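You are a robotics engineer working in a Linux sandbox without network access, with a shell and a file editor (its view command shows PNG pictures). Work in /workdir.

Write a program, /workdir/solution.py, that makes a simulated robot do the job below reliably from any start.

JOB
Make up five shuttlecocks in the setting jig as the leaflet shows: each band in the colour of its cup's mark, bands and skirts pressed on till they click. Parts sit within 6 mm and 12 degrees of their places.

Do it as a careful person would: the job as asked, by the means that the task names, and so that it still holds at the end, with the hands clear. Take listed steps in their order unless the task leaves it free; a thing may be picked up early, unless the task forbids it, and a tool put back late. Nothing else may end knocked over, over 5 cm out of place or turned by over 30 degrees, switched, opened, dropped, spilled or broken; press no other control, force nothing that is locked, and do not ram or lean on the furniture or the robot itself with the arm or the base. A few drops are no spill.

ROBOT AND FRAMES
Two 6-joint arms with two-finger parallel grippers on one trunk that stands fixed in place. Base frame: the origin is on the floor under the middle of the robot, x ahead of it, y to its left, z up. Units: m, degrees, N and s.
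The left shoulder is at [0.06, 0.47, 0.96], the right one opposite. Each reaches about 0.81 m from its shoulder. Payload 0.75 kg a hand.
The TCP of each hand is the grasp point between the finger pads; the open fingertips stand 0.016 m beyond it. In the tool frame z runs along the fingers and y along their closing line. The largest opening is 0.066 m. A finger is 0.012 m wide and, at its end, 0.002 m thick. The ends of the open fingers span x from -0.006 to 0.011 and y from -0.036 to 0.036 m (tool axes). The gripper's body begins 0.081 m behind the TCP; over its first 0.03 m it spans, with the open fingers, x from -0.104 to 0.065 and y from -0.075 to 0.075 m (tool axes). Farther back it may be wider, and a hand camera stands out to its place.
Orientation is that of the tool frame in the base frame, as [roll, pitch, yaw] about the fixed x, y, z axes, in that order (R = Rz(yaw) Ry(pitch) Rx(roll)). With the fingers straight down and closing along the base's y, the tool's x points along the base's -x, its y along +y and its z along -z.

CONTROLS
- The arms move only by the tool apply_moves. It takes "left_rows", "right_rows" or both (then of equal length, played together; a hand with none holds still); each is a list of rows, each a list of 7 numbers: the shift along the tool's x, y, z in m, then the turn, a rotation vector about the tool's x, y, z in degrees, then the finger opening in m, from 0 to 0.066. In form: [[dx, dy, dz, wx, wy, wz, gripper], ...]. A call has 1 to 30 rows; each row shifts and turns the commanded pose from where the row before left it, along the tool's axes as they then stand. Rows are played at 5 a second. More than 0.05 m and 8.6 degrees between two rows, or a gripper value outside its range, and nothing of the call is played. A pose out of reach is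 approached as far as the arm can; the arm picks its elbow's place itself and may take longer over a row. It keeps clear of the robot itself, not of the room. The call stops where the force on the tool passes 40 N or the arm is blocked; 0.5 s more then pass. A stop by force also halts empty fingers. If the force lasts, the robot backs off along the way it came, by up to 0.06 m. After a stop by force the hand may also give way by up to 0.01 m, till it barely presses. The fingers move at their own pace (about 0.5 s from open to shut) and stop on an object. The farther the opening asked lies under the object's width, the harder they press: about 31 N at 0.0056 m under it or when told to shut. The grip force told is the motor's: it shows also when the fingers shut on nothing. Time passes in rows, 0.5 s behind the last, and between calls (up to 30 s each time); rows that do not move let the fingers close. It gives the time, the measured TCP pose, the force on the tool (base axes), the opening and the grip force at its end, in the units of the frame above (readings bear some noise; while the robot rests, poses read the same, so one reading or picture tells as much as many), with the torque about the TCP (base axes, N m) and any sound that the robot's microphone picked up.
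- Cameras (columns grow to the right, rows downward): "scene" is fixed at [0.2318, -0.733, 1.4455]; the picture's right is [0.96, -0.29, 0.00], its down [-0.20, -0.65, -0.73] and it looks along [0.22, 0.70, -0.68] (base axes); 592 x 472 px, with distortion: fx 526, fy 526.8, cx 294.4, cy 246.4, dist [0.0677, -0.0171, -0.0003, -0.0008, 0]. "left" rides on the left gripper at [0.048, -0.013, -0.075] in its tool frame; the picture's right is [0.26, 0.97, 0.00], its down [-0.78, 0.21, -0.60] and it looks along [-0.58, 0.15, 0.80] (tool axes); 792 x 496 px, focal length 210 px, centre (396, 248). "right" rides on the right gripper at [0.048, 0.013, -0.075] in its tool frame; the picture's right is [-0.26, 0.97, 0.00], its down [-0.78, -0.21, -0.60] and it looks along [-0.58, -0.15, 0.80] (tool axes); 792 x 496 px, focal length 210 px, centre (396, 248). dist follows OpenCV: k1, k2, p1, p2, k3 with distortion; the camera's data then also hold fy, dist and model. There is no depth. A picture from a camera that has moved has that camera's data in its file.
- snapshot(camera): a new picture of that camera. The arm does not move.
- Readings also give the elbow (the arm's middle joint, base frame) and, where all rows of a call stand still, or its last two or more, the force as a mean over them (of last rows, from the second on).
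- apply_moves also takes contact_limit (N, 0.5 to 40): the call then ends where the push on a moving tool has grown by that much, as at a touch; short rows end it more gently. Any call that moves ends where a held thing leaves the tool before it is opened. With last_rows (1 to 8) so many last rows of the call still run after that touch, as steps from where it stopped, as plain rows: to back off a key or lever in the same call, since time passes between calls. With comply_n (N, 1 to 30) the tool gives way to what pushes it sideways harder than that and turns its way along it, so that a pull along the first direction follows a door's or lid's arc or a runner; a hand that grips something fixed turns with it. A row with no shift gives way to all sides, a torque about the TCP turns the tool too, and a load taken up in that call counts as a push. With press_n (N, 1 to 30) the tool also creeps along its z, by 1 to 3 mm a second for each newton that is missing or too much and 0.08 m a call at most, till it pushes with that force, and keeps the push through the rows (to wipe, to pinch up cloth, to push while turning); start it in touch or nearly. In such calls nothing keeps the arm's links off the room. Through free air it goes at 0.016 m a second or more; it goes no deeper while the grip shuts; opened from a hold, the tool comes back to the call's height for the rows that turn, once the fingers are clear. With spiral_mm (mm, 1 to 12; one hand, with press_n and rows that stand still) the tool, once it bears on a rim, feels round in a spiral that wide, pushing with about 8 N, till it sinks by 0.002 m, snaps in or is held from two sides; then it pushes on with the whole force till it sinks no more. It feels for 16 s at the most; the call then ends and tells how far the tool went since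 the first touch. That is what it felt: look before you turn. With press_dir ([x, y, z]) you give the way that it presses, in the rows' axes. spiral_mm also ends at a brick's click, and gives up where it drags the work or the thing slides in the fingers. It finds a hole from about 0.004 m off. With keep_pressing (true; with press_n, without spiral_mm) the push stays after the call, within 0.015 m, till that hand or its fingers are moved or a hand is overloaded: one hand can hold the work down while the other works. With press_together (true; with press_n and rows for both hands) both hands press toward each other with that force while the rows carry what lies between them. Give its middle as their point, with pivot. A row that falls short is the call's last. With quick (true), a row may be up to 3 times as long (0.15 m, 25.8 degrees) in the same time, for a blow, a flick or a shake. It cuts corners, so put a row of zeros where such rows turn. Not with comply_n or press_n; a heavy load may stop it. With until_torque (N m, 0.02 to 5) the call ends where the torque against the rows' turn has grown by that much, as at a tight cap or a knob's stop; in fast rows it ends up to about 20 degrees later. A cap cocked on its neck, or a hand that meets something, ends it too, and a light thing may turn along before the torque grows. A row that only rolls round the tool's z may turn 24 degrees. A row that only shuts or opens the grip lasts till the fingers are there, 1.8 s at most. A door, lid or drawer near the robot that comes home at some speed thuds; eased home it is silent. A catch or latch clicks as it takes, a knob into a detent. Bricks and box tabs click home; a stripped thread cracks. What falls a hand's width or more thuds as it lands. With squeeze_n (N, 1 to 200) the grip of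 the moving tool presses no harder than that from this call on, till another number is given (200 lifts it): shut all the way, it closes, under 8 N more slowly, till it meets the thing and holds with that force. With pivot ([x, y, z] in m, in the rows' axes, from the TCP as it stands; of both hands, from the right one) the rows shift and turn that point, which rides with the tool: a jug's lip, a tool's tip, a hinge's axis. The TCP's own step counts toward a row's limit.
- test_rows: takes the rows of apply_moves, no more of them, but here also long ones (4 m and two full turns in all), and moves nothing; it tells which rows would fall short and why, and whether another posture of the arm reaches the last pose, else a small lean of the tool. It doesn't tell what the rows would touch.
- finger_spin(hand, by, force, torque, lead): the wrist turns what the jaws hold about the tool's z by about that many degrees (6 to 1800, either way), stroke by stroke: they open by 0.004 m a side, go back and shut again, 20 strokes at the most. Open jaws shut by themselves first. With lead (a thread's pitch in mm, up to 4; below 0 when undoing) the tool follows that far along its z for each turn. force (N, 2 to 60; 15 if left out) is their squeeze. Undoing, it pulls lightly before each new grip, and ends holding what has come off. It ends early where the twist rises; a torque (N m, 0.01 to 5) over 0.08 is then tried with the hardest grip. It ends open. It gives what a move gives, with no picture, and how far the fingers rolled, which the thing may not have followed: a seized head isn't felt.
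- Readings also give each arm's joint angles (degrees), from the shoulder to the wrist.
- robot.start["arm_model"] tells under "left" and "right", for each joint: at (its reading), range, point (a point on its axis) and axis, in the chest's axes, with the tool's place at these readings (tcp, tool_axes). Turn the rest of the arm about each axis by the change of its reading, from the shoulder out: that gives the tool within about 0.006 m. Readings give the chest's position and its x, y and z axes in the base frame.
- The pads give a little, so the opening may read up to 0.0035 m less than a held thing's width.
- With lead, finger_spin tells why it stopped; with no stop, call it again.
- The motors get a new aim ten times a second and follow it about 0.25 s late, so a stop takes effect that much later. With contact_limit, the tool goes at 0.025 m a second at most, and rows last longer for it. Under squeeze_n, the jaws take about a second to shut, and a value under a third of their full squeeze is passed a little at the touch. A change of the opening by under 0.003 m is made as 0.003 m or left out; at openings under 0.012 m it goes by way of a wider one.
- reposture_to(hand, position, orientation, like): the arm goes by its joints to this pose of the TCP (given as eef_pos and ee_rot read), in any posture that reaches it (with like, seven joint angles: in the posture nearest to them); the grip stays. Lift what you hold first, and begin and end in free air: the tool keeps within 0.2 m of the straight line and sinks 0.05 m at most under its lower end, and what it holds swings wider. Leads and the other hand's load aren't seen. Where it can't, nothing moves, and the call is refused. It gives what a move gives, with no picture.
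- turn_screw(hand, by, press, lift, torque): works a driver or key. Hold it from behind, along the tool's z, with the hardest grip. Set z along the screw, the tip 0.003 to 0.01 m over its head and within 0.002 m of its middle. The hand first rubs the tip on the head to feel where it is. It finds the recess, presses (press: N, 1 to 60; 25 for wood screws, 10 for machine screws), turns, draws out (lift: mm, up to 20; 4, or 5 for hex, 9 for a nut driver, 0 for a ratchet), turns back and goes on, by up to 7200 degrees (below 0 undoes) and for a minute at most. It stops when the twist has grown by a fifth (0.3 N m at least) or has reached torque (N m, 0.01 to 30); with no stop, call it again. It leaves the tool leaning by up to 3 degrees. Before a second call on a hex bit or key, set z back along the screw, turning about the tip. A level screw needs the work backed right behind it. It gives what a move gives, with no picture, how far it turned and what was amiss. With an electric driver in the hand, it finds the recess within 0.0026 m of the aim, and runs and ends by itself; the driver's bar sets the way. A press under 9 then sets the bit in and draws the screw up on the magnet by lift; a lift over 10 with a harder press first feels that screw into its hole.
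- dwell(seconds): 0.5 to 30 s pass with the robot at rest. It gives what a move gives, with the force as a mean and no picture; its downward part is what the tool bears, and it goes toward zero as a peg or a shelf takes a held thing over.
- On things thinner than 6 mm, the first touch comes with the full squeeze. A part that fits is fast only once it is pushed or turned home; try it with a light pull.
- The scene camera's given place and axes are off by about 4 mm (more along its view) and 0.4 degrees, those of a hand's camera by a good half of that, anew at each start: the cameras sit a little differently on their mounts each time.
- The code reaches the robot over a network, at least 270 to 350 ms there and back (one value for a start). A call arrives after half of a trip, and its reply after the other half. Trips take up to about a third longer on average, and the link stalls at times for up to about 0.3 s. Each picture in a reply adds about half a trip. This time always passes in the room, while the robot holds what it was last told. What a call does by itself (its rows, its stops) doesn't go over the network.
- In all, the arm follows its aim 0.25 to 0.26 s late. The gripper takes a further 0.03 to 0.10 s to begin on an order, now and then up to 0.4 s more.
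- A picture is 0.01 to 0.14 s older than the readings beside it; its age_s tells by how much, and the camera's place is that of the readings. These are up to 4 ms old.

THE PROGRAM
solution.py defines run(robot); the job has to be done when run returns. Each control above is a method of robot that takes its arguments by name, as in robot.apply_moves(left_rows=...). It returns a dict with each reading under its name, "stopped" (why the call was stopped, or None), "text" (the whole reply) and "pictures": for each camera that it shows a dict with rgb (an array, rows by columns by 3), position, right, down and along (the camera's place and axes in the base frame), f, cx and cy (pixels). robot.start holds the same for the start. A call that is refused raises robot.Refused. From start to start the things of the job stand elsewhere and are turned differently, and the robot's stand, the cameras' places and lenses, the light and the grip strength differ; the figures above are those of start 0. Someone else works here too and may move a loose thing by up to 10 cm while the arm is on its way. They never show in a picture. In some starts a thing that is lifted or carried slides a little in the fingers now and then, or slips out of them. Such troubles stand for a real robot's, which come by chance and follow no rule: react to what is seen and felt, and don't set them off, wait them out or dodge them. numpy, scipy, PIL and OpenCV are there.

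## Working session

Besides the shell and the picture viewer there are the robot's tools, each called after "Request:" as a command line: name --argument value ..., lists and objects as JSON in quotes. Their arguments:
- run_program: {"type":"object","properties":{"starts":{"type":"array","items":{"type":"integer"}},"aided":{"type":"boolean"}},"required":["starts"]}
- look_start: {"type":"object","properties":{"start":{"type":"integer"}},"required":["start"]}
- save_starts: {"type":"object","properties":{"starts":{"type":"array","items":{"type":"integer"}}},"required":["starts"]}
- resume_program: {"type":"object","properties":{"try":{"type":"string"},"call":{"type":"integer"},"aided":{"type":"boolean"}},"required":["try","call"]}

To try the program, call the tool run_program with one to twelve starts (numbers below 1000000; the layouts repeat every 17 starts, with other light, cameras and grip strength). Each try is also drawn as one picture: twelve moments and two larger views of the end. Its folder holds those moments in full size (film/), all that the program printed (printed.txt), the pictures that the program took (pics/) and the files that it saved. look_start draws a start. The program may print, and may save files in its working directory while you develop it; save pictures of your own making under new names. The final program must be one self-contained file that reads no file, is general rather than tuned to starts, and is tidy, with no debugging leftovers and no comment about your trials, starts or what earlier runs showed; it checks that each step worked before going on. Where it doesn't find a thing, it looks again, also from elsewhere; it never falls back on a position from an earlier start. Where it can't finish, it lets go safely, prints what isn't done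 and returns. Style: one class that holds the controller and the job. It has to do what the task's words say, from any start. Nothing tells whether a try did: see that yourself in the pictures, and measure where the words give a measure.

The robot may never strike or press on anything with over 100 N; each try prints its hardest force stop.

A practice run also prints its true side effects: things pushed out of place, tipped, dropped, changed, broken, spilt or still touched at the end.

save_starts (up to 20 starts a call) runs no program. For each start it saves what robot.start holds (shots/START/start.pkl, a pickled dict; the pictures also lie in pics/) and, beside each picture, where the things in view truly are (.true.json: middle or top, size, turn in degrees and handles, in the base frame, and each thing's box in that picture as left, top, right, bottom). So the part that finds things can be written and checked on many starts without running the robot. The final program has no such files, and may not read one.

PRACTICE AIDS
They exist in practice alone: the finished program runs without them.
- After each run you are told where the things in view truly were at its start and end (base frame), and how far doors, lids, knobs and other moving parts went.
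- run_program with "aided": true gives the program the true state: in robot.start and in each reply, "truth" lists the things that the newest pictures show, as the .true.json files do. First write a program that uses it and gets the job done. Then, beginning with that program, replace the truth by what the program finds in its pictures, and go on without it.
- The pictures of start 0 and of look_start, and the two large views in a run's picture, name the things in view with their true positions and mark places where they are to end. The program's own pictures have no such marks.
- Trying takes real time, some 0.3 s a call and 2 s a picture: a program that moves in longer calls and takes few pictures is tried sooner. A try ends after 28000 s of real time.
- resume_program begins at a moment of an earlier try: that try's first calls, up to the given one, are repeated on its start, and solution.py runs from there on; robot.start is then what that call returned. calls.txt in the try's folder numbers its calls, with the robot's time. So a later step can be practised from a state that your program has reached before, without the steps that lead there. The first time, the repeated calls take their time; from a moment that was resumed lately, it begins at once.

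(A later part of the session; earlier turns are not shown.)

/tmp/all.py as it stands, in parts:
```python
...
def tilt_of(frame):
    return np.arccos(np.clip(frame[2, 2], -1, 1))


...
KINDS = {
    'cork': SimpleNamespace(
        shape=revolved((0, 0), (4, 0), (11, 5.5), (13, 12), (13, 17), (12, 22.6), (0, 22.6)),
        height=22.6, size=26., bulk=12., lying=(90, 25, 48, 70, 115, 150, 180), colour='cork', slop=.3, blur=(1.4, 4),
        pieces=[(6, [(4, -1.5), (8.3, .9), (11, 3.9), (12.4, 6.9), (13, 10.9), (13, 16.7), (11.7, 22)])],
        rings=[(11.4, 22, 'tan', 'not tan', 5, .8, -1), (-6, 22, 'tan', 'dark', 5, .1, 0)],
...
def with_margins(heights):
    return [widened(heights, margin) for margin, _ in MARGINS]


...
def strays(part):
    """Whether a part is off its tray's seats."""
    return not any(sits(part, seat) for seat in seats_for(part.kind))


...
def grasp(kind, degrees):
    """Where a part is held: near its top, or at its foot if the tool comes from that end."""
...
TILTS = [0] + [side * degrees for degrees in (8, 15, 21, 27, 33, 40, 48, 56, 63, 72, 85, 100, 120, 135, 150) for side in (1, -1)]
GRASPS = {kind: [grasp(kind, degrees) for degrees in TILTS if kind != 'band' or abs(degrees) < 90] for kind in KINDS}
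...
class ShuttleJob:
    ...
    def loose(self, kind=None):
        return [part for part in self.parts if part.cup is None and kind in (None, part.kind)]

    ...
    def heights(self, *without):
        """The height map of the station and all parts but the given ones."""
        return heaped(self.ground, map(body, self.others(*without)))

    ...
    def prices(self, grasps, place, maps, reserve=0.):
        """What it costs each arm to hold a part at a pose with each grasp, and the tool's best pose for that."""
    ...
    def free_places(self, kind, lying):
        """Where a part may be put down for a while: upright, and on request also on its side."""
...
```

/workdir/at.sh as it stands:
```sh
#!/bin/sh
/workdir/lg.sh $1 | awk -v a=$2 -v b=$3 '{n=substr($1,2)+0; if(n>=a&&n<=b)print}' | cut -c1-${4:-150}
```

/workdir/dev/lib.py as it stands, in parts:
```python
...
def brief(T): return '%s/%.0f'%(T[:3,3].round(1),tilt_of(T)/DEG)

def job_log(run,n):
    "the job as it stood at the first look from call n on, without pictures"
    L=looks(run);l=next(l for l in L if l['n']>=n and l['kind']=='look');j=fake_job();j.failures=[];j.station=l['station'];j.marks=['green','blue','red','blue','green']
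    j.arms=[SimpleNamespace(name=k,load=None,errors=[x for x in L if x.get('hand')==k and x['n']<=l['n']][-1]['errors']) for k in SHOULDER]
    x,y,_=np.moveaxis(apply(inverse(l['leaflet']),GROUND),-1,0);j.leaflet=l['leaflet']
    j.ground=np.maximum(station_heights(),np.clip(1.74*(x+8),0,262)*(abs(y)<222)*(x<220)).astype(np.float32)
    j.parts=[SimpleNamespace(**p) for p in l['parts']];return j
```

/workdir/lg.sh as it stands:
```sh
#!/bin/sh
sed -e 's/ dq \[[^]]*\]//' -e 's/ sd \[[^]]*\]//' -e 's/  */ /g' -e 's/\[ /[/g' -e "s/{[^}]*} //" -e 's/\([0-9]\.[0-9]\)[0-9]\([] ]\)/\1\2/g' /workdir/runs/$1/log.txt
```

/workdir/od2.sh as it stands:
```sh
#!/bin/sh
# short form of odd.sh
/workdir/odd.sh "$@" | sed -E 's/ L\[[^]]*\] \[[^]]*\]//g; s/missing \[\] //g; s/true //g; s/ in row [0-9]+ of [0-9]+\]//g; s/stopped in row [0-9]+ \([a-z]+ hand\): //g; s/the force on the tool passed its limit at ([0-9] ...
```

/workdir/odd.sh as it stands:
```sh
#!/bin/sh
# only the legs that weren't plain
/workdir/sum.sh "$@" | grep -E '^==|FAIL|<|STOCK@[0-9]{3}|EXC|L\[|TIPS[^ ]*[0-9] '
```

Request:
run_program --starts '[136,126,132,142,130,137,138]' --aided true

```text
start 136: the program ran to its end; ended at 4387 s after 1492 calls; force stops 2, the hardest at 41 N; side effects: none; picture: runs/029_start136/film.png
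truly, at the start (base frame, m): blank cork middle [0.385, 0.216, 0.757], turned -90.0 degrees; setting cone middle [0.596, -0.178, 0.775], turned 155.0 degrees; blank cork middle [0.385, 0.168, 0.757], turned -90.0 degrees; setting cone middle [0.568, -0.29, 0.775], turned -10.0 degrees; blank cork middle [0.385, 0.12, 0.757], turned -90.0 degrees; setting cone middle [0.45, -0.42, 0.775], turned -102.0 degrees; blank cork middle [0.385, 0.072, 0.757], turned -90.0 degrees; setting cone middle [0.446, -0.029, 0.775], turned -48.0 degrees; blank cork middle [0.385, 0.024, 0.757], turned -90.0 degrees; setting cone middle [0.497, -0.321, 0.775], turned -50.0 degrees; green speed band middle [0.385, -0.17, 0.759], turned 90.0 degrees; glued skirt middle [0.478, 0.265, 0.76], turned 47.0 degrees; blue speed band middle [0.385, -0.074, 0.759], turned 90.0 degrees; glued skirt middle [0.54, 0.308, 0.781], turned 90.0 degrees; red speed band middle [0.385, -0.266, 0.759], turned 90.0 degrees; glued skirt middle [0.405, 0.392, 0.781], turned 90.0 degrees
truly, at the end (base frame, m): setting cone middle [0.515, 0.188, 0.816], turned -156.0 degrees; blank cork middle [0.515, 0.104, 0.76], turned -105.0 degrees; setting cone middle [0.568, -0.29, 0.775], turned -10.0 degrees; blank cork middle [0.515, -0.148, 0.76], turned -112.0 degrees; setting cone middle [0.45, -0.42, 0.775], turned -102.0 degrees; blank cork middle [0.515, 0.02, 0.76], turned -84.0 degrees; setting cone middle [0.62, -0.365, 0.755], turned -59.0 degrees; blank cork middle [0.515, -0.064, 0.76], turned -99.0 degrees; setting cone middle [0.497, -0.321, 0.775], turned -50.0 degrees; green speed band middle [0.385, -0.17, 0.759], turned 90.0 degrees; glued skirt middle [0.541, 0.308, 0.781], turned 132.0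 degrees; blue speed band middle [0.515, 0.104, 0.768], turned -99.0 degrees; glued skirt middle [0.486, 0.337, 0.766], turned 160.0 degrees; red speed band middle [0.491, -0.009, 0.751], turned 25.0 degrees; glued skirt middle [0.515, 0.188, 0.799], turned 61.0 degrees; blue speed band middle [0.385, -0.218, 0.759], turned 90.0 degrees
Not done: the band of cup 3, the band of cup 4, the band of cup 5, the skirt of cup 5, the skirt of cup 4, the skirt of cup 3, the skirt of cup 2, the cone of cup 2, the cone of cup 3, the cone of cup 4, the cone of cup 5.
RuntimeError('no band could be fitted in cup 3')
calls 1492 clock 4386.4 cpu 520 real 5179 MB 394

start 126: the program ran to its end; ended at 3564 s after 1226 calls; force stops 0; side effects: none; picture: runs/029_start126/film.png
truly, at the start (base frame, m): blank cork middle [0.435, 0.266, 0.757], turned -90.0 degrees; setting cone middle [0.376, 0.033, 0.775], turned -13.0 degrees; blank cork middle [0.435, 0.218, 0.757], turned -90.0 degrees; setting cone middle [0.598, -0.274, 0.775], turned -154.0 degrees; blank cork middle [0.435, 0.17, 0.757], turned -90.0 degrees; setting cone middle [0.695, -0.171, 0.775], turned -97.0 degrees; blank cork middle [0.435, 0.122, 0.757], turned -90.0 degrees; setting cone middle [0.606, -0.173, 0.775], turned -11.0 degrees; blank cork middle [0.435, 0.074, 0.759], turned -177.0 degrees; setting cone middle [0.51, -0.152, 0.775], turned 100.0 degrees; green speed band middle [0.435, -0.12, 0.759], turned 90.0 degrees; glued skirt middle [0.5, 0.358, 0.781], turned 90.0 degrees; blue speed band middle [0.435, -0.024, 0.759], turned 90.0 degrees; glued skirt middle [0.59, 0.358, 0.781], turned 90.0 degrees; red speed band middle [0.435, -0.216, 0.759], turned 90.0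 degrees; glued skirt middle [0.455, 0.442, 0.781], turned 90.0 degrees
truly, at the end (base frame, m): setting cone middle [0.566, 0.238, 0.817], turned 11.0 degrees; blank cork middle [0.565, 0.154, 0.76], turned -129.0 degrees; setting cone middle [0.598, -0.274, 0.775], turned -154.0 degrees; setting cone middle [0.695, -0.171, 0.775], turned -97.0 degrees; setting cone middle [0.606, -0.173, 0.775], turned -11.0 degrees; setting cone middle [0.51, -0.152, 0.775], turned 100.0 degrees; green speed band middle [0.565, -0.098, 0.768], turned 86.0 degrees; glued skirt middle [0.709, -0.055, 0.76], turned -64.0 degrees; blue speed band middle [0.565, 0.154, 0.768], turned 172.0 degrees; glued skirt middle [0.564, 0.071, 0.799], turned 57.0 degrees; red speed band middle [0.565, 0.07, 0.768], turned 114.0 degrees; glued skirt middle [0.566, 0.238, 0.799], turned 66.0 degrees; blue speed band middle [0.565, -0.014, 0.768], turned 123.0 degrees; glued skirt middle [0.563, -0.099, 0.8], turned 137.0 degrees; green speed band middle [0.565, 0.238, 0.768], turned 126.0 degrees; glued skirt middle [0.565, -0.014, 0.799], turned 0.0 degrees
Not done: the skirt of cup 2, the cone of cup 2, the cone of cup 3, the cone of cup 4, the cone of cup 5.
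RuntimeError('no skirt could be fitted in cup 2')
calls 1226 clock 3563.8 cpu 428 real 4552 MB 367

start 132: the program ran to its end; ended at 2064 s after 647 calls; force stops 0; side effects: none; picture: runs/029_start132/film.png
truly, at the start (base frame, m): blank cork middle [0.434, 0.279, 0.763], turned 32.0 degrees; setting cone middle [0.675, -0.302, 0.775], turned 64.0 degrees; blank cork middle [0.435, 0.218, 0.757], turned -90.0 degrees; setting cone middle [0.68, -0.107, 0.775], turned -76.0 degrees; blank cork middle [0.435, 0.17, 0.757], turned -90.0 degrees; setting cone middle [0.563, -0.18, 0.775], turned -37.0 degrees; blank cork middle [0.435, 0.122, 0.757], turned -90.0 degrees; setting cone middle [0.505, -0.069, 0.775], turned -140.0 degrees; blank cork middle [0.435, 0.074, 0.757], turned -90.0 degrees; setting cone middle [0.553, -0.309, 0.775], turned -8.0 degrees; green speed band middle [0.435, -0.12, 0.759], turned 90.0 degrees; glued skirt middle [0.5, 0.358, 0.781], turned 90.0 degrees; blue speed band middle [0.435, -0.024, 0.759], turned 90.0 degrees; glued skirt middle [0.59, 0.358, 0.781], turned 90.0 degrees; red speed band middle [0.435, -0.216, 0.759], turned 90.0 degrees; glued skirt middle [0.455, 0.442, 0.781], turned 90.0 degrees
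truly, at the end (base frame, m): 
Not done: the cork of cup 5, the band of cup 2, the band of cup 3, the band of cup 4, the band of cup 5, the skirt of cup 5, the skirt of cup 4, the skirt of cup 3, the skirt of cup 2, the cone of cup 2, the cone of cup 3, the cone of cup 4, the cone of cup 5.
RuntimeError('no cork could be fitted in cup 5')
calls 647 clock 2064.3 cpu 579 real 2718 MB 448

start 142: the program ran to its end; ended at 3451 s after 1009 calls; force stops 0; side effects: none; picture: runs/029_start142/film.png
truly, at the start (base frame, m): blank cork middle [0.335, 0.116, 0.757], turned -90.0 degrees; setting cone middle [0.281, -0.227, 0.775], turned -133.0 degrees; blank cork middle [0.335, 0.068, 0.757], turned -90.0 degrees; setting cone middle [0.552, -0.266, 0.775], turned -66.0 degrees; blank cork middle [0.335, 0.02, 0.757], turned -90.0 degrees; setting cone middle [0.419, -0.324, 0.775], turned -157.0 degrees; blank cork middle [0.335, -0.028, 0.757], turned -90.0 degrees; setting cone middle [0.57, -0.087, 0.775], turned 148.0 degrees; blank cork middle [0.335, -0.076, 0.757], turned -90.0 degrees; setting cone middle [0.331, -0.504, 0.775], turned 104.0 degrees; green speed band middle [0.335, -0.27, 0.759], turned 90.0 degrees; glued skirt middle [0.4, 0.208, 0.781], turned 90.0 degrees; blue speed band middle [0.335, -0.174, 0.759], turned 90.0 degrees; glued skirt middle [0.49, 0.208, 0.781], turned 90.0 degrees; red speed band middle [0.335, -0.366, 0.759], turned 90.0 degrees; glued skirt middle [0.355, 0.292, 0.781], turned 90.0 degrees
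truly, at the end (base frame, m): blank cork middle [0.465, 0.088, 0.76], turned -77.0 degrees; setting cone middle [0.281, -0.227, 0.775], turned -133.0 degrees; setting cone middle [0.552, -0.266, 0.775], turned -66.0 degrees; blank cork middle [0.465, 0.004, 0.76], turned -99.0 degrees; setting cone middle [0.419, -0.324, 0.775], turned -157.0 degrees; blank cork middle [0.465, -0.164, 0.76], turned -102.0 degrees; setting cone middle [0.466, 0.089, 0.817], turned 163.0 degrees; blank cork middle [0.465, -0.08, 0.76], turned -103.0 degrees; setting cone middle [0.331, -0.504, 0.775], turned 104.0 degrees; green speed band middle [0.335, -0.27, 0.759], turned 90.0 degrees; glued skirt middle [0.4, 0.208, 0.781], turned 90.0 degrees; blue speed band middle [0.335, -0.174, 0.759], turned 90.0 degrees; glued skirt middle [0.49, 0.208, 0.781], turned 90.0 degrees; red speed band middle [0.335, -0.366, 0.759], turned 90.0 degrees; glued skirt middle [0.355, 0.292, 0.781], turned 90.0 degrees; blue speed band middle [0.335, -0.318, 0.759], turned 90.0 degrees
Not done: the cork of cup 5, the band of cup 2, the band of cup 3, the band of cup 4, the band of cup 5, the skirt of cup 5, the skirt of cup 4, the skirt of cup 3, the skirt of cup 2, the cone of cup 2, the cone of cup 3, the cone of cup 4, the cone of cup 5.
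RuntimeError('no cork could be fitted in cup 5')
calls 1009 clock 3450.4 cpu 1771 real 6769 MB 487

start 130: the program ran to its end; ended at 2576 s after 813 calls; force stops 0; side effects: none; picture: runs/029_start130/film.png
truly, at the start (base frame, m): blank cork middle [0.385, 0.216, 0.757], turned -90.0 degrees; setting cone middle [0.699, -0.344, 0.775], turned 23.0 degrees; blank cork middle [0.385, 0.168, 0.757], turned -90.0 degrees; setting cone middle [0.452, -0.296, 0.775], turned 135.0 degrees; blank cork middle [0.385, 0.12, 0.757], turned -90.0 degrees; setting cone middle [0.554, -0.229, 0.775], turned -142.0 degrees; blank cork middle [0.385, 0.072, 0.757], turned -90.0 degrees; setting cone middle [0.709, -0.419, 0.775], turned -35.0 degrees; blank cork middle [0.385, 0.024, 0.757], turned -90.0 degrees; setting cone middle [0.568, -0.316, 0.775], turned -35.0 degrees; green speed band middle [0.385, -0.17, 0.759], turned 90.0 degrees; glued skirt middle [0.45, 0.308, 0.781], turned 90.0 degrees; blue speed band middle [0.385, -0.074, 0.759], turned 90.0 degrees; glued skirt middle [0.54, 0.308, 0.781], turned 90.0 degrees; red speed band middle [0.385, -0.266, 0.759], turned 90.0 degrees; glued skirt middle [0.405, 0.392, 0.781], turned 90.0 degrees
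truly, at the end (base frame, m): setting cone middle [0.699, -0.344, 0.775], turned 23.0 degrees; blank cork middle [0.515, 0.104, 0.76], turned -114.0 degrees; setting cone middle [0.452, -0.296, 0.775], turned 135.0 degrees; blank cork middle [0.515, -0.064, 0.76], turned -99.0 degrees; setting cone middle [0.517, 0.187, 0.817], turned -95.0 degrees; blank cork middle [0.515, 0.02, 0.76], turned -88.0 degrees; setting cone middle [0.709, -0.419, 0.775], turned -35.0 degrees; blank cork middle [0.461, 0.018, 0.751], turned -71.0 degrees; setting cone middle [0.568, -0.316, 0.775], turned -35.0 degrees; green speed band middle [0.385, -0.17, 0.759], turned 90.0 degrees; glued skirt middle [0.45, 0.308, 0.781], turned 90.0 degrees; blue speed band middle [0.385, -0.074, 0.759], turned 90.0 degrees; glued skirt middle [0.54, 0.308, 0.781], turned 90.0 degrees; red speed band middle [0.385, -0.266, 0.759], turned 90.0 degrees; glued skirt middle [0.349, 0.422, 0.76], turned 67.0 degrees; blue speed band middle [0.385, -0.218, 0.759], turned 90.0 degrees
Not done: the cork of cup 5, the band of cup 2, the band of cup 3, the band of cup 4, the band of cup 5, the skirt of cup 5, the skirt of cup 4, the skirt of cup 3, the skirt of cup 2, the cone of cup 2, the cone of cup 3, the cone of cup 4, the cone of cup 5.
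RuntimeError('no cork could be fitted in cup 5')
calls 813 clock 2575.9 cpu 522 real 3244 MB 423

start 137: the program ran to its end; ended at 1961 s after 643 calls; force stops 0; side effects: none; picture: runs/029_start137/film.png
truly, at the start (base frame, m): blank cork middle [0.335, 0.166, 0.757], turned -90.0 degrees; setting cone middle [0.591, -0.209, 0.775], turned -96.0 degrees; blank cork middle [0.335, 0.118, 0.757], turned -90.0 degrees; setting cone middle [0.392, -0.291, 0.775], turned -61.0 degrees; blank cork middle [0.335, 0.07, 0.757], turned -90.0 degrees; setting cone middle [0.562, -0.405, 0.775], turned 138.0 degrees; blank cork middle [0.335, 0.022, 0.757], turned -90.0 degrees; setting cone middle [0.585, -0.108, 0.775], turned 31.0 degrees; blank cork middle [0.335, -0.026, 0.757], turned -90.0 degrees; setting cone middle [0.622, -0.308, 0.775], turned -14.0 degrees; green speed band middle [0.335, -0.22, 0.759], turned 90.0 degrees; glued skirt middle [0.4, 0.258, 0.781], turned 90.0 degrees; blue speed band middle [0.335, -0.124, 0.759], turned 90.0 degrees; glued skirt middle [0.49, 0.258, 0.781], turned 90.0 degrees; red speed band middle [0.335, -0.316, 0.759], turned 90.0 degrees; glued skirt middle [0.355, 0.342, 0.781], turned 90.0 degrees
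truly, at the end (base frame, m): blank cork middle [0.372, 0.138, 0.751], turned -91.0 degrees; setting cone middle [0.591, -0.209, 0.775], turned -96.0 degrees; setting cone middle [0.465, 0.138, 0.816], turned -13.0 degrees; blank cork middle [0.465, -0.114, 0.76], turned 176.0 degrees; setting cone middle [0.562, -0.405, 0.775], turned 138.0 degrees; blank cork middle [0.465, 0.054, 0.76], turned -91.0 degrees; setting cone middle [0.585, -0.108, 0.775], turned 31.0 degrees; blank cork middle [0.465, -0.03, 0.76], turned -100.0 degrees; setting cone middle [0.622, -0.308, 0.775], turned -14.0 degrees; green speed band middle [0.335, -0.22, 0.759], turned 90.0 degrees; glued skirt middle [0.4, 0.258, 0.781], turned 90.0 degrees; blue speed band middle [0.335, -0.124, 0.759], turned 90.0 degrees; glued skirt middle [0.49, 0.258, 0.781], turned 90.0 degrees; red speed band middle [0.335, -0.316, 0.759], turned 90.0 degrees; glued skirt middle [0.465, 0.138, 0.799], turned 81.0 degrees; blue speed band middle [0.335, -0.268, 0.759], turned 90.0 degrees
Not done: the cork of cup 5, the band of cup 2, the band of cup 3, the band of cup 4, the band of cup 5, the skirt of cup 5, the skirt of cup 4, the skirt of cup 3, the skirt of cup 2, the cone of cup 2, the cone of cup 3, the cone of cup 4, the cone of cup 5.
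RuntimeError('no cork could be fitted in cup 5')
calls 643 clock 1960.6 cpu 356 real 2465 MB 358

start 138: the program ran to its end; ended at 3830 s after 1414 calls; force stops 0; side effects: none; picture: runs/029_start138/film.png
truly, at the start (base frame, m): blank cork middle [0.335, 0.166, 0.757], turned -90.0 degrees; setting cone middle [0.383, -0.418, 0.775], turned 113.0 degrees; blank cork middle [0.335, 0.118, 0.757], turned -90.0 degrees; setting cone middle [0.559, -0.187, 0.775], turned -83.0 degrees; blank cork middle [0.335, 0.07, 0.757], turned -90.0 degrees; setting cone middle [0.315, -0.397, 0.775], turned -109.0 degrees; blank cork middle [0.335, 0.022, 0.757], turned -90.0 degrees; setting cone middle [0.448, -0.419, 0.775], turned 56.0 degrees; blank cork middle [0.335, -0.026, 0.757], turned -90.0 degrees; setting cone middle [0.64, -0.32, 0.775], turned 18.0 degrees; green speed band middle [0.335, -0.22, 0.759], turned 90.0 degrees; glued skirt middle [0.4, 0.258, 0.781], turned 90.0 degrees; blue speed band middle [0.335, -0.124, 0.759], turned 90.0 degrees; glued skirt middle [0.49, 0.258, 0.781], turned 90.0 degrees; red speed band middle [0.335, -0.316, 0.759], turned 90.0 degrees; glued skirt middle [0.355, 0.342, 0.781], turned 90.0 degrees
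truly, at the end (base frame, m): setting cone middle [0.465, -0.198, 0.817], turned 138.0 degrees; setting cone middle [0.466, 0.137, 0.817], turned -11.0 degrees; setting cone middle [0.465, -0.114, 0.817], turned -84.0 degrees; setting cone middle [0.465, -0.03, 0.817], turned 104.0 degrees; setting cone middle [0.465, 0.054, 0.816], turned 54.0 degrees; green speed band middle [0.465, -0.198, 0.768], turned 79.0 degrees; glued skirt middle [0.465, -0.03, 0.799], turned 90.0 degrees; blue speed band middle [0.465, 0.054, 0.768], turned -169.0 degrees; glued skirt middle [0.465, 0.054, 0.799], turned 61.0 degrees; red speed band middle [0.465, -0.03, 0.768], turned 141.0 degrees; glued skirt middle [0.465, 0.137, 0.799], turned 84.0 degrees; blue speed band middle [0.465, -0.114, 0.768], turned 142.0 degrees; glued skirt middle [0.465, -0.114, 0.799], turned 153.0 degrees; green speed band middle [0.465, 0.138, 0.768], turned 76.0 degrees; glued skirt middle [0.465, -0.198, 0.799], turned 35.0 degrees; red tape gun middle [0.464, 0.534, 0.769], turned 10.0 degrees
All five shuttlecocks are made up.
calls 1414 clock 3830.3 cpu 396 real 4809 MB 442
```

```bash
cd /workdir && W=330 ./od2.sh 029_start132 029_start142 029_start130 029_start137
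```

```text
== 029_start132
44 L cork [-1 229 11] g0 >0 <61 DROPPED> FAILED STOCK@97 (cork, [75 218 21]/179)
97 L cork [0 168 6] g0 >0 q0.9 w23.2 P10.5/3 q0.9 w23.2 P-0.5/3 ok
170 L skirt [20 392 7] g0 >0 q0.4 SLID P4.0/3 q0.4 w59.7 q0.4 w59.7 P0.2/3 q0.5 SLID ok TIPS0.9/15!  L8 ok
272 L cork [0 120 6] g8 >1 <284 DROPPED> FAILED STOCK@348 missing [('cork', None)] (cork, [76 219 21]/176)
383 L cork [0 24 6] g21 >2 q0.9 w22.7 P-0.6/3 ok STOCK@454 (cork, [54 103 0]/0) (cork, [75 219 21]/177)
454 L cork [54 103 0] g33 >3 q0.8 w22.4 P-0.5/3 ok STOCK@513 (cork, [75 218 21]/180) STOCK@546 (cork, [76 218 21]/178) STOCK@579 (cork, [76 218 21]/179) STOCK@612 (cork, [76 218 21]/180) STOCK@645 (cork, [76 218 21]/180) EXC
== 029_start142
124 L skirt [110 392 7] g8 >0 <137 DROPPED> FAILED STOCK@174 (skirt, [150 194 19]/80, [0 -0 0]/81)
174 L skirt [150 194 19]/80 g100 >[57 24 10] q0.2 SLID P-1.6/3 q0.2 w61.8 T[-1.1 -0.4 0.6]/72 FAILED T[1. 0.4 -1.2]/73 STOCK@239 (skirt, [59 24 10]/72)
332 R cork [0 168 6] g15 >1 <346 heard: thud, DROPPED> FAILED STOCK@406 (cork, [588 -126 12]/102)
438 R cork [0 72 6] g8 >2 <455 DROPPED> FAILED STOCK@524 missing [('cork', None)] (cork, [7 68 10]/47, [0 0 0]/48)
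558 R cork [7 68 10]/47 g21  FAILED STOCK@649 missing [('cork', None)] (cork, [7 68 10]/48, [0 0 0]/48)
649 R cork [7 68 10]/48 g21 >3 <666 DROPPED> FAILED T[0. -0. 0.3]/0 STOCK@710 missing [('cork', None)] (cork, [130 -64 8]/0, [0 0 0]/0) STOCK@769 (cork, [125 164 111]/150) STOCK@829 missing [('cork', None)]  STOCK@889 (cork, [126 164 111]/150) STOCK@946 missing [('cork', None)]  STOCK@1006 (cork, [126 164 111]/150) EXC
== 029_start130
36 L cork [0 216 6] g0 >0 <48 DROPPED> FAILED STOCK@85 (cork, [60 196 0]/0, [0 -0 0]/0)
137 L skirt [20 392 7] g0 >0 q0.5 SLID P-0.1/3 q0.5 SLID ok T[-1. 0. 1.9]/1 TIPS21.4/3  L0 FAILED T[-3. 2. 38.9]/2 <186 None [heard: thud]> STOCK@237 missing [('skirt', None)] 
237 L skirt [110 392 7] g0 >0 <249 DROPPED> FAILED STOCK@292 (skirt, [89 356 15]/74) (skirt, [-6 410 8]/72, [-0 -0 0]/72)
472 R cork [0 24 6] g15 >3 <487 DROPPED> FAILED STOCK@539 (skirt, [89 357 16]/74, [0 -0 0]/72) (skirt, [-6 409 9]/71, [-0 -0 0]/72) (cork, [76 17 21]/178, [0 0 1]/180)
539 R cork [0 120 6] g33 >3 q0.7 w22.4 T[0.3 0.5 0.5]/0 P-0.2/3 ok T[0. -0. 0.3]/0 STOCK@619 (skirt, [89 357 15]/75, [0 -0 1]/72) (skirt, [-6 410 8]/72, [-0 -0 1]/72) (cork, [76 17 21]/178, [0 0 1]/180) STOCK@667 (skirt, [89 357 15]/70, [-0 0 -0]/72) (skirt, [-6 409 9]/72, [-0 -0 0]/72) (cork, [76 17 21]/178, [0 0 1]/180) STOCK@
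== 029_start137
36 L cork [0 216 6] g0 >0 <49 DROPPED> FAILED STOCK@86 (cork, [36 188 21]/179, [0 -0 1]/180)
293 L cork [0 120 6] g8 >1 <304 DROPPED> FAILED STOCK@348 (cork, [36 188 21]/178, [0 -0 0]/180) (cork, [7 113 13]/60, [0 -0 0]/59)
404 L cork [7 113 13]/60 g40 >[-0 72 6] q0.7 SLID P-2.5/3 ok T[-1. -2. 0.7]/7
437 R cork [0 72 6] g8 >3 q0.8 w23.1 T[0.4 0.7 0.2]/1 P-0.8/3 ok T[0. 0. 0.3]/0 STOCK@505 (cork, [36 188 22]/178, [0 -0 0]/180) STOCK@539 (cork, [35 188 22]/177, [0 -0 0]/180) STOCK@573 (cork, [36 188 21]/178, [0 -0 1]/180) STOCK@607 (cork, [36 188 21]/178, [0 -0 0]/180) STOCK@641 (cork, [36 188 21]/177, [0 -0 0]/180) EXC
```

```bash
cd /workdir && W=400 ./od2.sh 029_start136 029_start126 029_start138; ./at.sh 029_start130 160 187 130
```

```text
== 029_start136
108 L skirt [155 308 7] g0 >[65 308 7] <122 DROPPED> FAILED STOCK@166 (skirt, [131 327 15]/75, [0 -1 1]/73) (skirt, [63 275 9]/72, [-0 -1 0]/72)
166 L skirt [63 275 9]/72 g48 >[155 308 7] q0.5 w61.3 T[0.5 -1. 1.7]/2 P3.8/3 q0.4 SLID q0.4 w61.3 T[0.1 -0.9 1.3]/2 P-0.7/3 q0.4 w61.3 T[0.5 -0.9 1.1]/0 ok T[1. 0. 0.5]/0
264 L cone [61 -28 0] g21 >0 <275 DROPPED> FAILED STOCK@318 (cone, [62 -11 19]/94, [-0 0 1]/92) (skirt, [130 327 15]/73, [0 -0 0]/73)
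441 R cork [0 24 6] g15 >3 <458 DROPPED> FAILED STOCK@502 (cone, [62 -11 19]/93, [-0 -0 1]/92) (skirt, [130 327 14]/73, [0 -1 1]/73)
574 L band blue [0 -74 16] g21 >1 <587 DROPPED> FAILED STOCK@638 (band, [75 77 0]/0, [0 0 0]/0) (cone, [62 -11 19]/94, [-0 -0 1]/92) (skirt, [130 327 15]/74, [0 -0 1]/73)
699 R band red [0 -266 16] g27 >2 <714 DROPPED> FAILED STOCK@764 (band, [104 -113 8]/0, [-0 0 0]/180) (cone, [62 -11 19]/95, [-0 -0 1]/92) (skirt, [130 327 14]/72, [0 -1 1]/73)
764 R band red [104 -113 8] g27 >2 q0.7 w25.6 T[0. -0.2 -0.4]/180 P-0.5/27 ok <824 41 N> TIPS0.1/27 <825 the held thing left the tool]>  R29 FAILED T[0. 0. 0.1]/180 STOCK@877 (band, [130 20 25]/0, [0 0 0]/180) (cone, [62 -11 19]/94, [-0 0 1]/92) (skirt, [130 326 14]/73, [0 -0 1]/73) TIPS0.3/27  L22 FAILED T[0. 0. 0.1]/179 STOCK@955 (band, [130 20 25]/0, [0 0 0]/179) (cone, [62 -11 19]/94, [-0 0 1]
955 R cone [62 -11 19]/94 g100 >[211 -388 21] q0.8 w6.4 T[-0.4 0.4 1.3]/99 P-1.5/3 ok T[-0.8 -0.8 0.6]/101 TIPS-0.3/27  L22 FAILED T[0. 1. 0.1]/178 STOCK@1065 (band, [130 20 25]/0, [0 1 0]/178) (cone, [210 -388 21]/102, [0 -0 0]/101) (skirt, [130 327 15]/72, [0 -0 0]/73) TIPS0.8/27  L22 FAILED T[1. 1. 1.1]/176 STOCK@1137 (band, [130 20 25]/0, [1 1 1]/176) (cone, [210 -388 21]/102, [-0 -0 0]/101) (
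1206 L band red [58 -0 0] g21 >2 q0.7 w25.8 T[-0.1 -1.1 -0.8]/180 <1241 41 N> P-1.0/27 ok TIPS0.8/27  L28 FAILED T[0. 0. 0.1]/178 STOCK@1318 (band, [130 20 25]/0, [0 0 0]/178) (cone, [210 -388 21]/102, [-0 -0 1]/101) (skirt, [130 327 14]/74, [0 -1 1]/73) TIPS0.5/27  L27 FAILED STOCK@1396 (band, [105 -9 8]/0, [0 0 0]/0) (cone, [210 -388 21]/102, [-0 -0 0]/101) (skirt, [130 327 14]/73, [0 -1 1]/73) 
== 029_start126
45 L cork [0 216 6] g0 >0 <55 DROPPED> FAILED STOCK@99 (cork, [72 196 0]/0, [0 -0 0]/0) (cork, [-3 16 12]/60, [-0 -0 0]/59)
327 L cork [-3 16 12]/60 g15 >[-0 72 6] <338 DROPPED> FAILED T[-14. -27. 1.7]/38 STOCK@375 (cork, [-20 42 9]/39, [0 -0 0]/38)
375 R cork [-20 42 9]/39 g72 >[57 -412 13] q0.8 w24.8 T[-0.8 -0.3 -0.2]/95 P0.3/3 ok T[-1. 0.7 0.]/95
472 L band blue [0 -74 16] g21 >1 <489 DROPPED> FAILED STOCK@518 
518 L band blue [0 -74 16] g21 >1 q0.6 w25.6 T[1.1 1.3 -0.5]/0 P6.3/3 q0.7 w25.6 T[1.1 0.6 -0.2]/0 P0.1/12! ok
579 L band red [54 -50 0] g21 >2 <593 DROPPED> FAILED STOCK@630 (band, [57 -48 0]/0, [0 -0 0]/0)
750 R skirt [130 -64 25] g33 >4 <770 DROPPED> FAILED STOCK@806 (skirt, [154 -52 19]/81, [0 0 0]/80)
806 R skirt [154 -52 19]/81 g120  FAILED STOCK@855 (skirt, [244 -93 9]/73, [-0 0 0]/72)
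995 L skirt [155 308 7] g21 >2 q0.4 SLID P4.0/3 q0.5 SLID q0.5 w60.6 T[0.6 -0.2 0.5]/8 P0.3/3 q0.5 SLID ok T[0. 0. 0.9]/0 TIPS2.2/12!  L27 ok T[-1. 1. -0.1]/3 STOCK@1095 (skirt, [244 -94 9]/72, [0 0 -0]/72) STOCK@1127 (skirt, [244 -94 9]/72, [0 1 0]/72) STOCK@1159 (skirt, [244 -94 10]/72, [0 0 -0]/72) STOCK@1191 (skirt, [244 -94 10]/72, [-0 0 -0]/72) STOCK@1223 (skirt, [244 -93 9]/72, [-0 0 0]/72)
== 029_start138
127 L skirt [20 392 7] g0 >0 <139 DROPPED> FAILED T[0. 0. 0.9]/0 STOCK@176 (skirt, [130 188 25]/0, [0 0 0]/0) TIPS1.6/15!  L1 ok T[0. 0. -0.1]/0
265 L cork [0 168 6] g8 >1 <276 DROPPED> FAILED STOCK@313 (cork, [-11 200 27]/142, [0 -0 0]/66)
345 R cork [0 72 6] g8 >2 <359 DROPPED> FAILED STOCK@397 (cork, [-10 194 28]/151, [0 0 0]/66)
435 R cork [0 24 6] g0 >3 <446 DROPPED> FAILED STOCK@490 (cork, [64 -11 0]/0, [0 0 0]/0) (cork, [-6 197 13]/67, [1 0 0]/66)
521 L cork [-6 197 13]/67 g48 >[-0 24 6] q0.5 w24.7 T[-1.2 -1.4 0.2]/1 P9.8/3 q0.4 w24.7 T[-1.3 -1.4 0.5]/1 P0.9/3 ok T[0. -1. -0.3]/0
663 R band blue [0 -218 16] g0 >3 <673 DROPPED> FAILED STOCK@707 (band, [97 -112 8]/0)
845 L skirt [155 308 7] g21 >[130 20 25] <858 DROPPED> FAILED T[2. 0. 1.9]/2 STOCK@893 (skirt, [130 20 25]/0, [2 0 1]/2)
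893 R skirt [130 20 25] g8 >3 q0.2 SLID P2.1/3 q0.2 SLID FAILED STOCK@950 (skirt, [110 -91 20]/81, [0 0 0]/81)
1067 R skirt [110 -91 20]/81 g40 >1 <1082 DROPPED> FAILED STOCK@1117 (skirt, [0 -53 68]/173, [-0 0 1]/173)
1117 R skirt [0 -53 68]/173 g120 >[220 -359 10] q0.2 w22.9 T[-0.3 -1.1 2.1]/71 P2.6/3 q0.2 w22.6 T[0.1 -0.1 1.1]/71 FAILED T[-1. -0.4 -1.2]/73 STOCK@1201 missing [('skirt', None)]  STOCK@1232 (skirt, [222 -359 9]/72, [0 0 0]/73)
[160] push 3 z 88.4 err [0.5 -0.6 1.4] F [2. -0. 9.] w 59.4
[161] push 0 z 88.9 err [-0.8 0. 0.5] F [2. -0. -3.] w 59.4
[161] PRESS 12 calls above -0.1 push 3 click False w 59.4
[162] look l skirt put innov [-0. -0.2 0.1] [0. 0. -0.] 204 0.84
[162] LOAD [-0.6 0. 0.7] [0.9 0.4] q 0.5 w 59.4 true [-0.4 0.6 1.4]/1 SLID true [-0.1 -0.2 0.7]/1
[163] grip l 71 w 66.0 0.0 at [131.4 186. 89. ]
[164] go l at [131. 186.2 107.7] err [-0.4 -0.1 -1.3] top 109 w 66.0
[165] look l skirt put innov [0. -0. 0.1] [-0. -0. -0.] 246 0.88
[165] refine skirt [130. 188. 25.6]/0 step [-0.7 -0. 0.8] [0.9 1.1] q 0.60/250 true [-1. 0. 1.9]/1
[165] PUT ok true [-1. 0. 1.9]/1
[166] go l at [131.5 186.5 119.3] err [-0.7 -0.3 -1.3] top 128 w 62.4
[167] look l press innov [-0.1 0.1 -0.2] [0. 0. -0.] 247 0.92
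[168] go l at [132.2 186.8 110.7] err [-0.3 0.4 2.1] top 119 w 62.4
[169] push 0 z 110.6 err [0. 0.4 2.4] F [-4. 0. 6.] w 62.4
[170] push 0 z 110.1 err [2. 0.3 2.1] F [10. -0. 8.] w 62.4
[171] push 0 z 110.1 err [1.9 0.3 2.5] F [10. 0. 8.] w 62.4
[172] push 0 z 110.1 err [-0.8 0.3 2.4] F [15. -0. 0.] w 62.4
[173] push 0 z 110.1 err [-0.1 0.1 2.5] F [-13. 0. 4.] w 62.4
[174] push 0 z 110.3 err [0.2 0.1 2.7] F [4. 1. 6.] w 62.4
[175] push 0 z 110.1 err [0.8 0. 2.4] F [12. 0. 5.] w 62.4
[176] push 0 z 110.5 err [-1.2 -0.2 1.7] F [-13. 0. 4.] w 62.4
[177] push 1 z 110.4 err [-1.2 -0.2 1.3] F [-6. 1. 6.] w 62.4
[178] push 3 z 110.0 err [-0.2 -0.5 1. ] F [-10. 1. 7.] w 62.4
[179] push 0 z 110.0 err [0. 0.1 0. ] F [13. -0. -1.] w 62.4
[179] PRESS TIPS 12 calls above 21.4 push 3 click False w 62.4
[180] grip l 24 w 62.4 33.2 at [131.9 186.1 110. ]
[181] go l at [131.5 186.4 143.3] err [-0.6 0.1 -2.6] top 146 w 62.4
[182] HOME L0 FAILED true [-3. 2. 38.9]/2
[182] SURVEY
[183] go l at [-0.3 400.1 231.7] err [1. -1.2 1.4] top 231 w 62.4
[186] TEXT None ['heard: thud']
[186] go l at [-4.2 386.1 198.5] err [0.4 0.5 -0.6] top 229 w 66.0
[187] look l survey innov [0.3 0. -0.1] [0. -0.1 0. ] 133 0.90
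```

```bash
cd /workdir && ./sum.sh 029_start136 | tail -3 | sed -E 's/\((cone|skirt)[^)]*\)//g' | cut -c1-900; cd dev; export OMP_NUM_THREADS=1; cat > p3.py <<'E'
"which grasps work for a cork at a tilt on the table"
from lib import *
run,n=sys.argv[1].split(':');j=job_log(run,int(n));c=[p for p in j.loose('cork') if tilt_of(p.pose)>2][0];print(brief(c.pose))
G=[grasp('cork',d) for d in range(-160,161,5)];D=np.arange(-160,161,5)
p,t=j.prices(G,c.pose,with_margins(j.heights(c)));print('pick',[(int(d),round(float(x))) for d,x in zip(D,p.min(0)) if x<99])
maps=with_margins(j.heights(c))
for tilt in (100,90):
    KINDS['cork'].lying=(tilt,)
    P=np.array([j.prices(G,pl,maps)[0] for pl in j.free_places('cork',True) if tilt_of(pl)>.1]);print(tilt,len(P),[(int(d),round(float(x))) for d,x in zip(D,P.min((0,1))) if x<99])
P=np.array([j.prices(G,pl,maps)[0] for pl in j.free_places('cork',False)]);print('seat',len(P),[(int(d),round(float(x))) for d,x in zip(D,P.min((0,1))) if x<99])
E
python p3.py 029_start137:507; python p3.py 029_start132:515
```

```text
1137 R band red [130 20 25] g63 >[59 -277 13] P0.0/3 ok
1174 R band red [53 -279 11]/93 g56 >[57 0 0] P-0.8/3 ok
1206 L band red [58 -0 0] g21 >2 L[0.2 -0.2 -0.8] [-0.1 -1.3] q0.7 w25.8 T[-0.1 -1.1 -0.8]/180 <1241 stopped in row 6 (left hand): the force on the tool passed its limit at 41 N (the readings are from after the stop); the commanded pose is> P-1.0/27 ok TIPS0.8/27  L28 FAILED T[0. 0. 0.1]/178 STOCK@1318 missing [] (band, [130 20 25]/0, true [0 0 0]/178)   TIPS0.5/27  L27 FAILED STOCK@1396 missing [] (band, [105 -9 8]/0, true [0 0 0]/0)   STOCK@1443 missing [] (band, [105 -9 8]/0, true [0 0 0]/0)   STOCK@1490 missing [] (band, [105 -9 8]/0, true [0 0 0]/0)   EXC
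[ 36.2 188.4  22.2]/178
pick [(-160, 5), (-155, 6), (-150, 7), (-145, 12), (-140, 21), (-135, 22), (140, 19), (145, 10), (150, 7), (155, 6), (160, 6)]
100 80 [(-140, 3), (-135, 3), (-130, 2), (-125, 2), (-120, 2), (-115, 2), (-110, 2), (-105, 2), (-100, 2), (-95, 2), (-90, 2), (-85, 2), (-80, 2), (-75, 2), (-70, 2), (-65, 2), (-60, 4), (-55, 5), (-50, 5), (-45, 6), (60, 2), (65, 2), (70, 2), (75, 2), (80, 2), (85, 2), (90, 2), (95, 2), (100, 2), (105, 2), (110, 2), (115, 2), (120, 2), (125, 3), (130, 3), (135, 3), (140, 4), (145, 5), (150, 6), (155, 7)]
90 80 [(-130, 3), (-125, 2), (-120, 2), (-115, 2), (-110, 2), (-105, 2), (-100, 2), (-95, 2), (-90, 2), (-85, 2), (-80, 2), (-75, 2), (-70, 2), (-65, 2), (-60, 2), (-55, 2), (-50, 4), (-45, 5), (-40, 5), (-35, 6), (50, 2), (55, 2), (60, 2), (65, 2), (70, 2), (75, 2), (80, 2), (85, 2), (90, 2), (95, 2), (100, 2), (105, 2), (110, 2), (115, 2), (120, 3), (125, 3), (130, 5), (135, 5), (140, 6), (145, 7)]
seat 5 [(-45, 3), (-40, 2), (-35, 2), (-30, 1), (-25, 1), (-20, 0), (-15, 0), (-10, 0), (-5, 0), (0, 0), (5, 0), (10, 0), (15, 0), (20, 0), (25, 1), (30, 1), (35, 2), (40, 2), (45, 3), (50, 4), (55, 6), (60, 7)]
[ 75.9 218.6  21.2]/180
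pick [(-160, 4), (-155, 5), (-140, 13), (140, 11), (160, 6)]
100 72 [(-140, 3), (-135, 3), (-130, 3), (-125, 3), (-120, 3), (-115, 2), (-110, 2), (-105, 2), (-100, 2), (-95, 2), (-90, 2), (-85, 2), (-80, 2), (-75, 2), (-70, 2), (-65, 2), (-60, 3), (-55, 5), (-50, 5), (-45, 6), (60, 2), (65, 2), (70, 2), (75, 2), (80, 2), (85, 2), (90, 2), (95, 2), (100, 2), (105, 2), (110, 2), (115, 2), (120, 2), (125, 2), (130, 3), (135, 3), (140, 5), (145, 3), (150, 6), (155, 7)]
90 72 [(-130, 3), (-125, 3), (-120, 3), (-115, 3), (-110, 3), (-105, 2), (-100, 2), (-95, 2), (-90, 2), (-85, 2), (-80, 2), (-75, 2), (-70, 2), (-65, 2), (-60, 2), (-55, 2), (-50, 3), (-45, 5), (-40, 5), (-35, 6), (50, 2), (55, 2), (60, 2), (65, 2), (70, 2), (75, 2), (80, 2), (85, 2), (90, 2), (95, 2), (100, 2), (105, 2), (110, 2), (115, 2), (120, 2), (125, 3), (130, 5), (135, 3), (140, 6), (145, 7)]
seat 5 [(-45, 3), (-40, 2), (-35, 2), (-30, 1), (-25, 1), (-20, 1), (-15, 0), (-10, 0), (-5, 0), (0, 0), (5, 0), (10, 0), (15, 0), (20, 1), (25, 1), (30, 1), (35, 2), (40, 2), (45, 3), (50, 4), (55, 5), (60, 6)]
```

```bash
cd /workdir/dev; export OMP_NUM_THREADS=1; cat > p4.py <<'E'
"pick prices of stray parts"
from lib import *
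run,n=sys.argv[1].split(':');j=job_log(run,int(n))
for c in j.loose(sys.argv[2]):
    if strays(c):
        G=GRASPS[c.kind];p,t=j.prices(G,c.pose,with_margins(j.heights(c)));print(brief(c.pose),'pick',[(int(d),round(float(x))) for d,x in zip(TILTS,p.min(0)) if x<99])
        p,t=j.prices(G,c.pose,with_margins(0*j.heights(c)));print('free',[(int(d),round(float(x))) for d,x in zip(TILTS,p.min(0)) if x<99])
E
python p4.py 029_start136:1400 band; python p4.py 029_start126:1100 skirt
```

```text
[105.6  -9.4   8.1]/0 pick [(15, 2), (-15, 5), (21, 2), (-21, 5), (27, 2), (-27, 5), (33, 3), (-33, 5), (40, 4), (-40, 6), (48, 7), (56, 11)]
free [(15, 1), (-15, 4), (21, 1), (-21, 3), (27, 1), (-27, 3), (33, 1), (-33, 3), (40, 3), (-40, 4), (48, 4), (56, 7)]
[244.3 -94.2   9.8]/72 pick []
free []
```

```bash
cd /workdir; ./at.sh 029_start126 806 826 150 | tail -n +2; ./at.sh 029_start138 893 922 150 | tail -n +2 | grep -v 'push\|look\|cone'
```

```text
[806] STOCK missing [] [('cone', '[163.1 -323.9 0. ]/0', 'true [-0.1 -0.1 0.2]/0'), ('cone', '[260.2 -221.6 0. ]/0', 'true [-0.2 0.6 0.2]/0'), ('cone'
[806] PICK right skirt [154.7 -52.9 19.6]/81 grasp 120 q [42. 77. 33. -17. 32. 55.]
[808] go l at [-50.4 351.8 230.7] err [1. -0.3 1.5] top 232 w 66.0
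[810] go r at [161.9 -54.1 112.6] err [1.1 -0.4 1.7] top 229 w 50.0
[811] look r skirt pick innov [-0.2 -0.2 0.1] [0. 0. -0.] 212 0.93
[811] refine skirt [154.7 -52.9 19.6]/81 step [0.8 0.6 0.5] [-0. -0.] q 0.46/260 true [0. -0.6 0.8]/80
[811] refine cone [171. -223. 0.]/0 step [0.1 -0.7 -0.5] [-2.2 -0.8] q 0.59/152 true [0.1 0.2 0.2]/0
[812] go r at [160.2 -55.6 86. ] err [-2.2 -0.8 -2.5] top 113 w 50.0
[813] look r skirt pick innov [0. 0.3 0.1] [-0. -0. 0.] 251 0.89
[813] refine skirt [155.3 -52.2 18.9]/81 step [-0.7 -0.3 -0.3] [-0.4 1.8] q 0.36/264 true [0. -0.6 0.8]/80
[813] refine cone [171. -223. 0.]/0 step [1.1 -2.7 -1.3] [-1.5 -0.2] q 0.50/180 true [-1.1 2.4 0.2]/0
[814] push 0 z 87.8 err [1.5 0.4 1. ] F [-8. -0. 2.] w 50.0
[816] go r at [161.2 -52.3 33.4] err [0.8 1. 1.2] top 88 w 50.0
[817] push 0 z 30.9 err [-0.2 1.6 -0. ] F [-15. -1. 3.] w 50.0
[818] push 0 z 30.5 err [-0.1 1.6 0.6] F [-20. 0. 5.] w 50.0
[819] push 0 z 31.4 err [0.5 -0.4 1.5] F [-5. -1. 3.] w 50.0
[820] push 0 z 30.2 err [0.5 -0. 0.2] F [-10. -0. 3.] w 49.8
[821] grip r 0 w 0.0 23.9 at [161.7 -54.4 28.7]
[821] PICK FAILED
[822] grip r 12 w 12.0 0.2 at [162.4 -55.2 29.2]
[823] go r at [162.7 -55. 49.5] err [0.3 -0.1 0.4] top 49 w 12.0
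[823] SURVEY
[825] go r at [-49.5 -453.5 228.8] err [-0.1 0.1 0.5] top 229 w 12.0
[893] PICK right skirt [130. 20. 25.6]/0 grasp 8 q [48. 64. 36. -0. 70. -5.]
[894] go r at [119.6 7.9 127.4] err [-0.5 -0.4 0.2] top 128 w 65.8
[895] refine skirt [130. 20. 25.6]/0 step [0.1 -0.1 1.1] [0.1 2.5] q 0.37/241 true [2. 0. 1.9]/2
[896] go r at [119.5 8.2 113.5] err [-0.6 -0.1 -1. ] top 127 w 65.8
[897] refine skirt [130. 20. 25.6]/0 step [2.5 -2.2 0.6] [-1.9 -0.8] q 0.31/242 true [2. 0. 1.9]/2
[898] go r at [119. 8. 101.2] err [-1.1 0.2 0.3] top 114 w 65.8
[900] go r at [131.8 20.9 97.9] err [0.1 -0.7 -0.5] top 99 w 65.8
[902] grip r 0 w 61.1 33.0 at [131.4 21. 97. ]
[903] go r at [132.3 21. 107.4] err [0.6 -0.7 0.3] top 107 w 61.1
[903] PUT 3 [130. -64. 25.6]/0 q [41. 50. 63. 3. 58. -25.]
[904] go r at [131.6 -63.5 117.6] err [0. -1.1 1.3] top 121 w 61.1
[905] LOAD [1.3 0. 0.5] [1.2 -0.7] q 0.2 w 61.1 true [0.4 1.1 1.1]/1 SLID true [0.2 -0.7 0.6]/1
[906] go r at [131.5 -63.9 108.4] err [0.8 -1.2 1.6] top 118 w 61.1
[915] LOAD [0.2 0.2 1. ] [-1. 1.8] q 0.2 w 59.8 true [0.3 -2.8 2.7]/5 SLID true [0.5 -2. 1.7]/5
[916] grip r 72 w 66.0 0.1 at [131.2 -61.4 98.9]
[917] go r at [131. -61.7 118.5] err [-0.3 -0.1 -0.3] top 119 w 66.0
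[918] refine skirt [130. -64. 25.6]/0 step [-5. 0. 0.1] [0.3 3.6] q 0.07/254 
[918] PUT FAILED 
[919] go r at [131.9 -61. 137.2] err [1. -0.1 -1.3] top 138 w 66.0
[919] SURVEY
[920] go r at [48.6 -352.4 229.1] err [0.6 -0.5 0.7] top 228 w 66.0
```

```bash
cd /workdir/dev; export OMP_NUM_THREADS=1; cat h1.py; cat h5.py; python h1.py 029_start138:905,915,1290 2>&1 | tail -3; python h1.py 029_start138:905,915 029_start130:162 
```

```text
from lib import *
ims=[]
for a in sys.argv[1:]:
    run,ns=a.split(':');L=looks(run)
    for n in ns.split(','):
        l=next(l for l in L if l['n']>=int(n) and l.get('load'));v=getview(l);T=l['pose']@inverse(l['camera'])@l['held']
        ims.append(overlay(v,T,l['load']['kind'],l['load']['colour'],400,'%s %d'%(run[-3:],l['n'])))
mont(ims,'/workdir/pics/a.png',3)
from lib import *
# foot error of in-hand skirt fits taken after a successful insertion
D=[]
for run in sorted(os.path.basename(r) for r in glob.glob('/workdir/runs/024*')):
    L=[l for l in looks(run) if l['kind']=='look']
    for l,nx in zip(L,L[1:]):
        if l.get('load') and l['load']['kind']=='skirt' and not nx.get('load') and 'put' in nx['tag']:
            T=l['pose']@inverse(l['camera']);f=(T@l['held'])[:3,3];c=np.array(CUPS)[length(CUPS-f[:2]).argmin()]
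            if length(c-f[:2])<5 and 180-tilt_of(l['held'])/DEG<42 and (run[-3:],l['n']) not in [('105',615),('109',741)]: D.append((l,getview(l),T,np.r_[c,27]))
def ev(name,shifts=(2,.3,2),turns=(2,4,1),show=False):
    rng=np.random.default_rng(0);E=[];ims=[]
    for l,v,T,c in D:
        for k in range(3):
            h=l['held'];h=pose(T[:3,:3].T@(c-(T@h)[:3,3]))@h
            h=h@pose(64*UP)@nudge(rng.normal(size=6)*(.6,.6,1.5,.7*DEG,1*DEG,0))@pose(-64*UP)
            m=fit([(v,inverse(l['camera'])@h)],wobble(64,h[:3,:3].T,shifts,turns),part_outline('skirt'))
            P=T@h@nudge(m.step);E.append([*((P[:3,3]-c)@(T@h)[:3,:3]),m.quality,*((T@h)[:3,3]-c)])
        if length(np.array(E[-1][:2]))>1.3: ims.append(overlay(v,P,'skirt',None,300,'%s %d %s'%(l['run'][-3:],l['n'],np.round(E[-1][:3],1))))
    E=np.array(E);r=length(E[:,:2]);print(name,len(D),'mean',E[:,:4].mean(0),'sd',E[:,:3].std(0),'lateral pct',np.percentile(r,[50,90,97]),'prior',np.percentile(length(E[:,4:6]),[50,90]))
    if show: mont(ims[:8],'/workdir/pics/a.png',4)
if __name__=='__main__':
    ev('base',show=True);ev('tight',(1,.3,2),(1.2,2,1))
```

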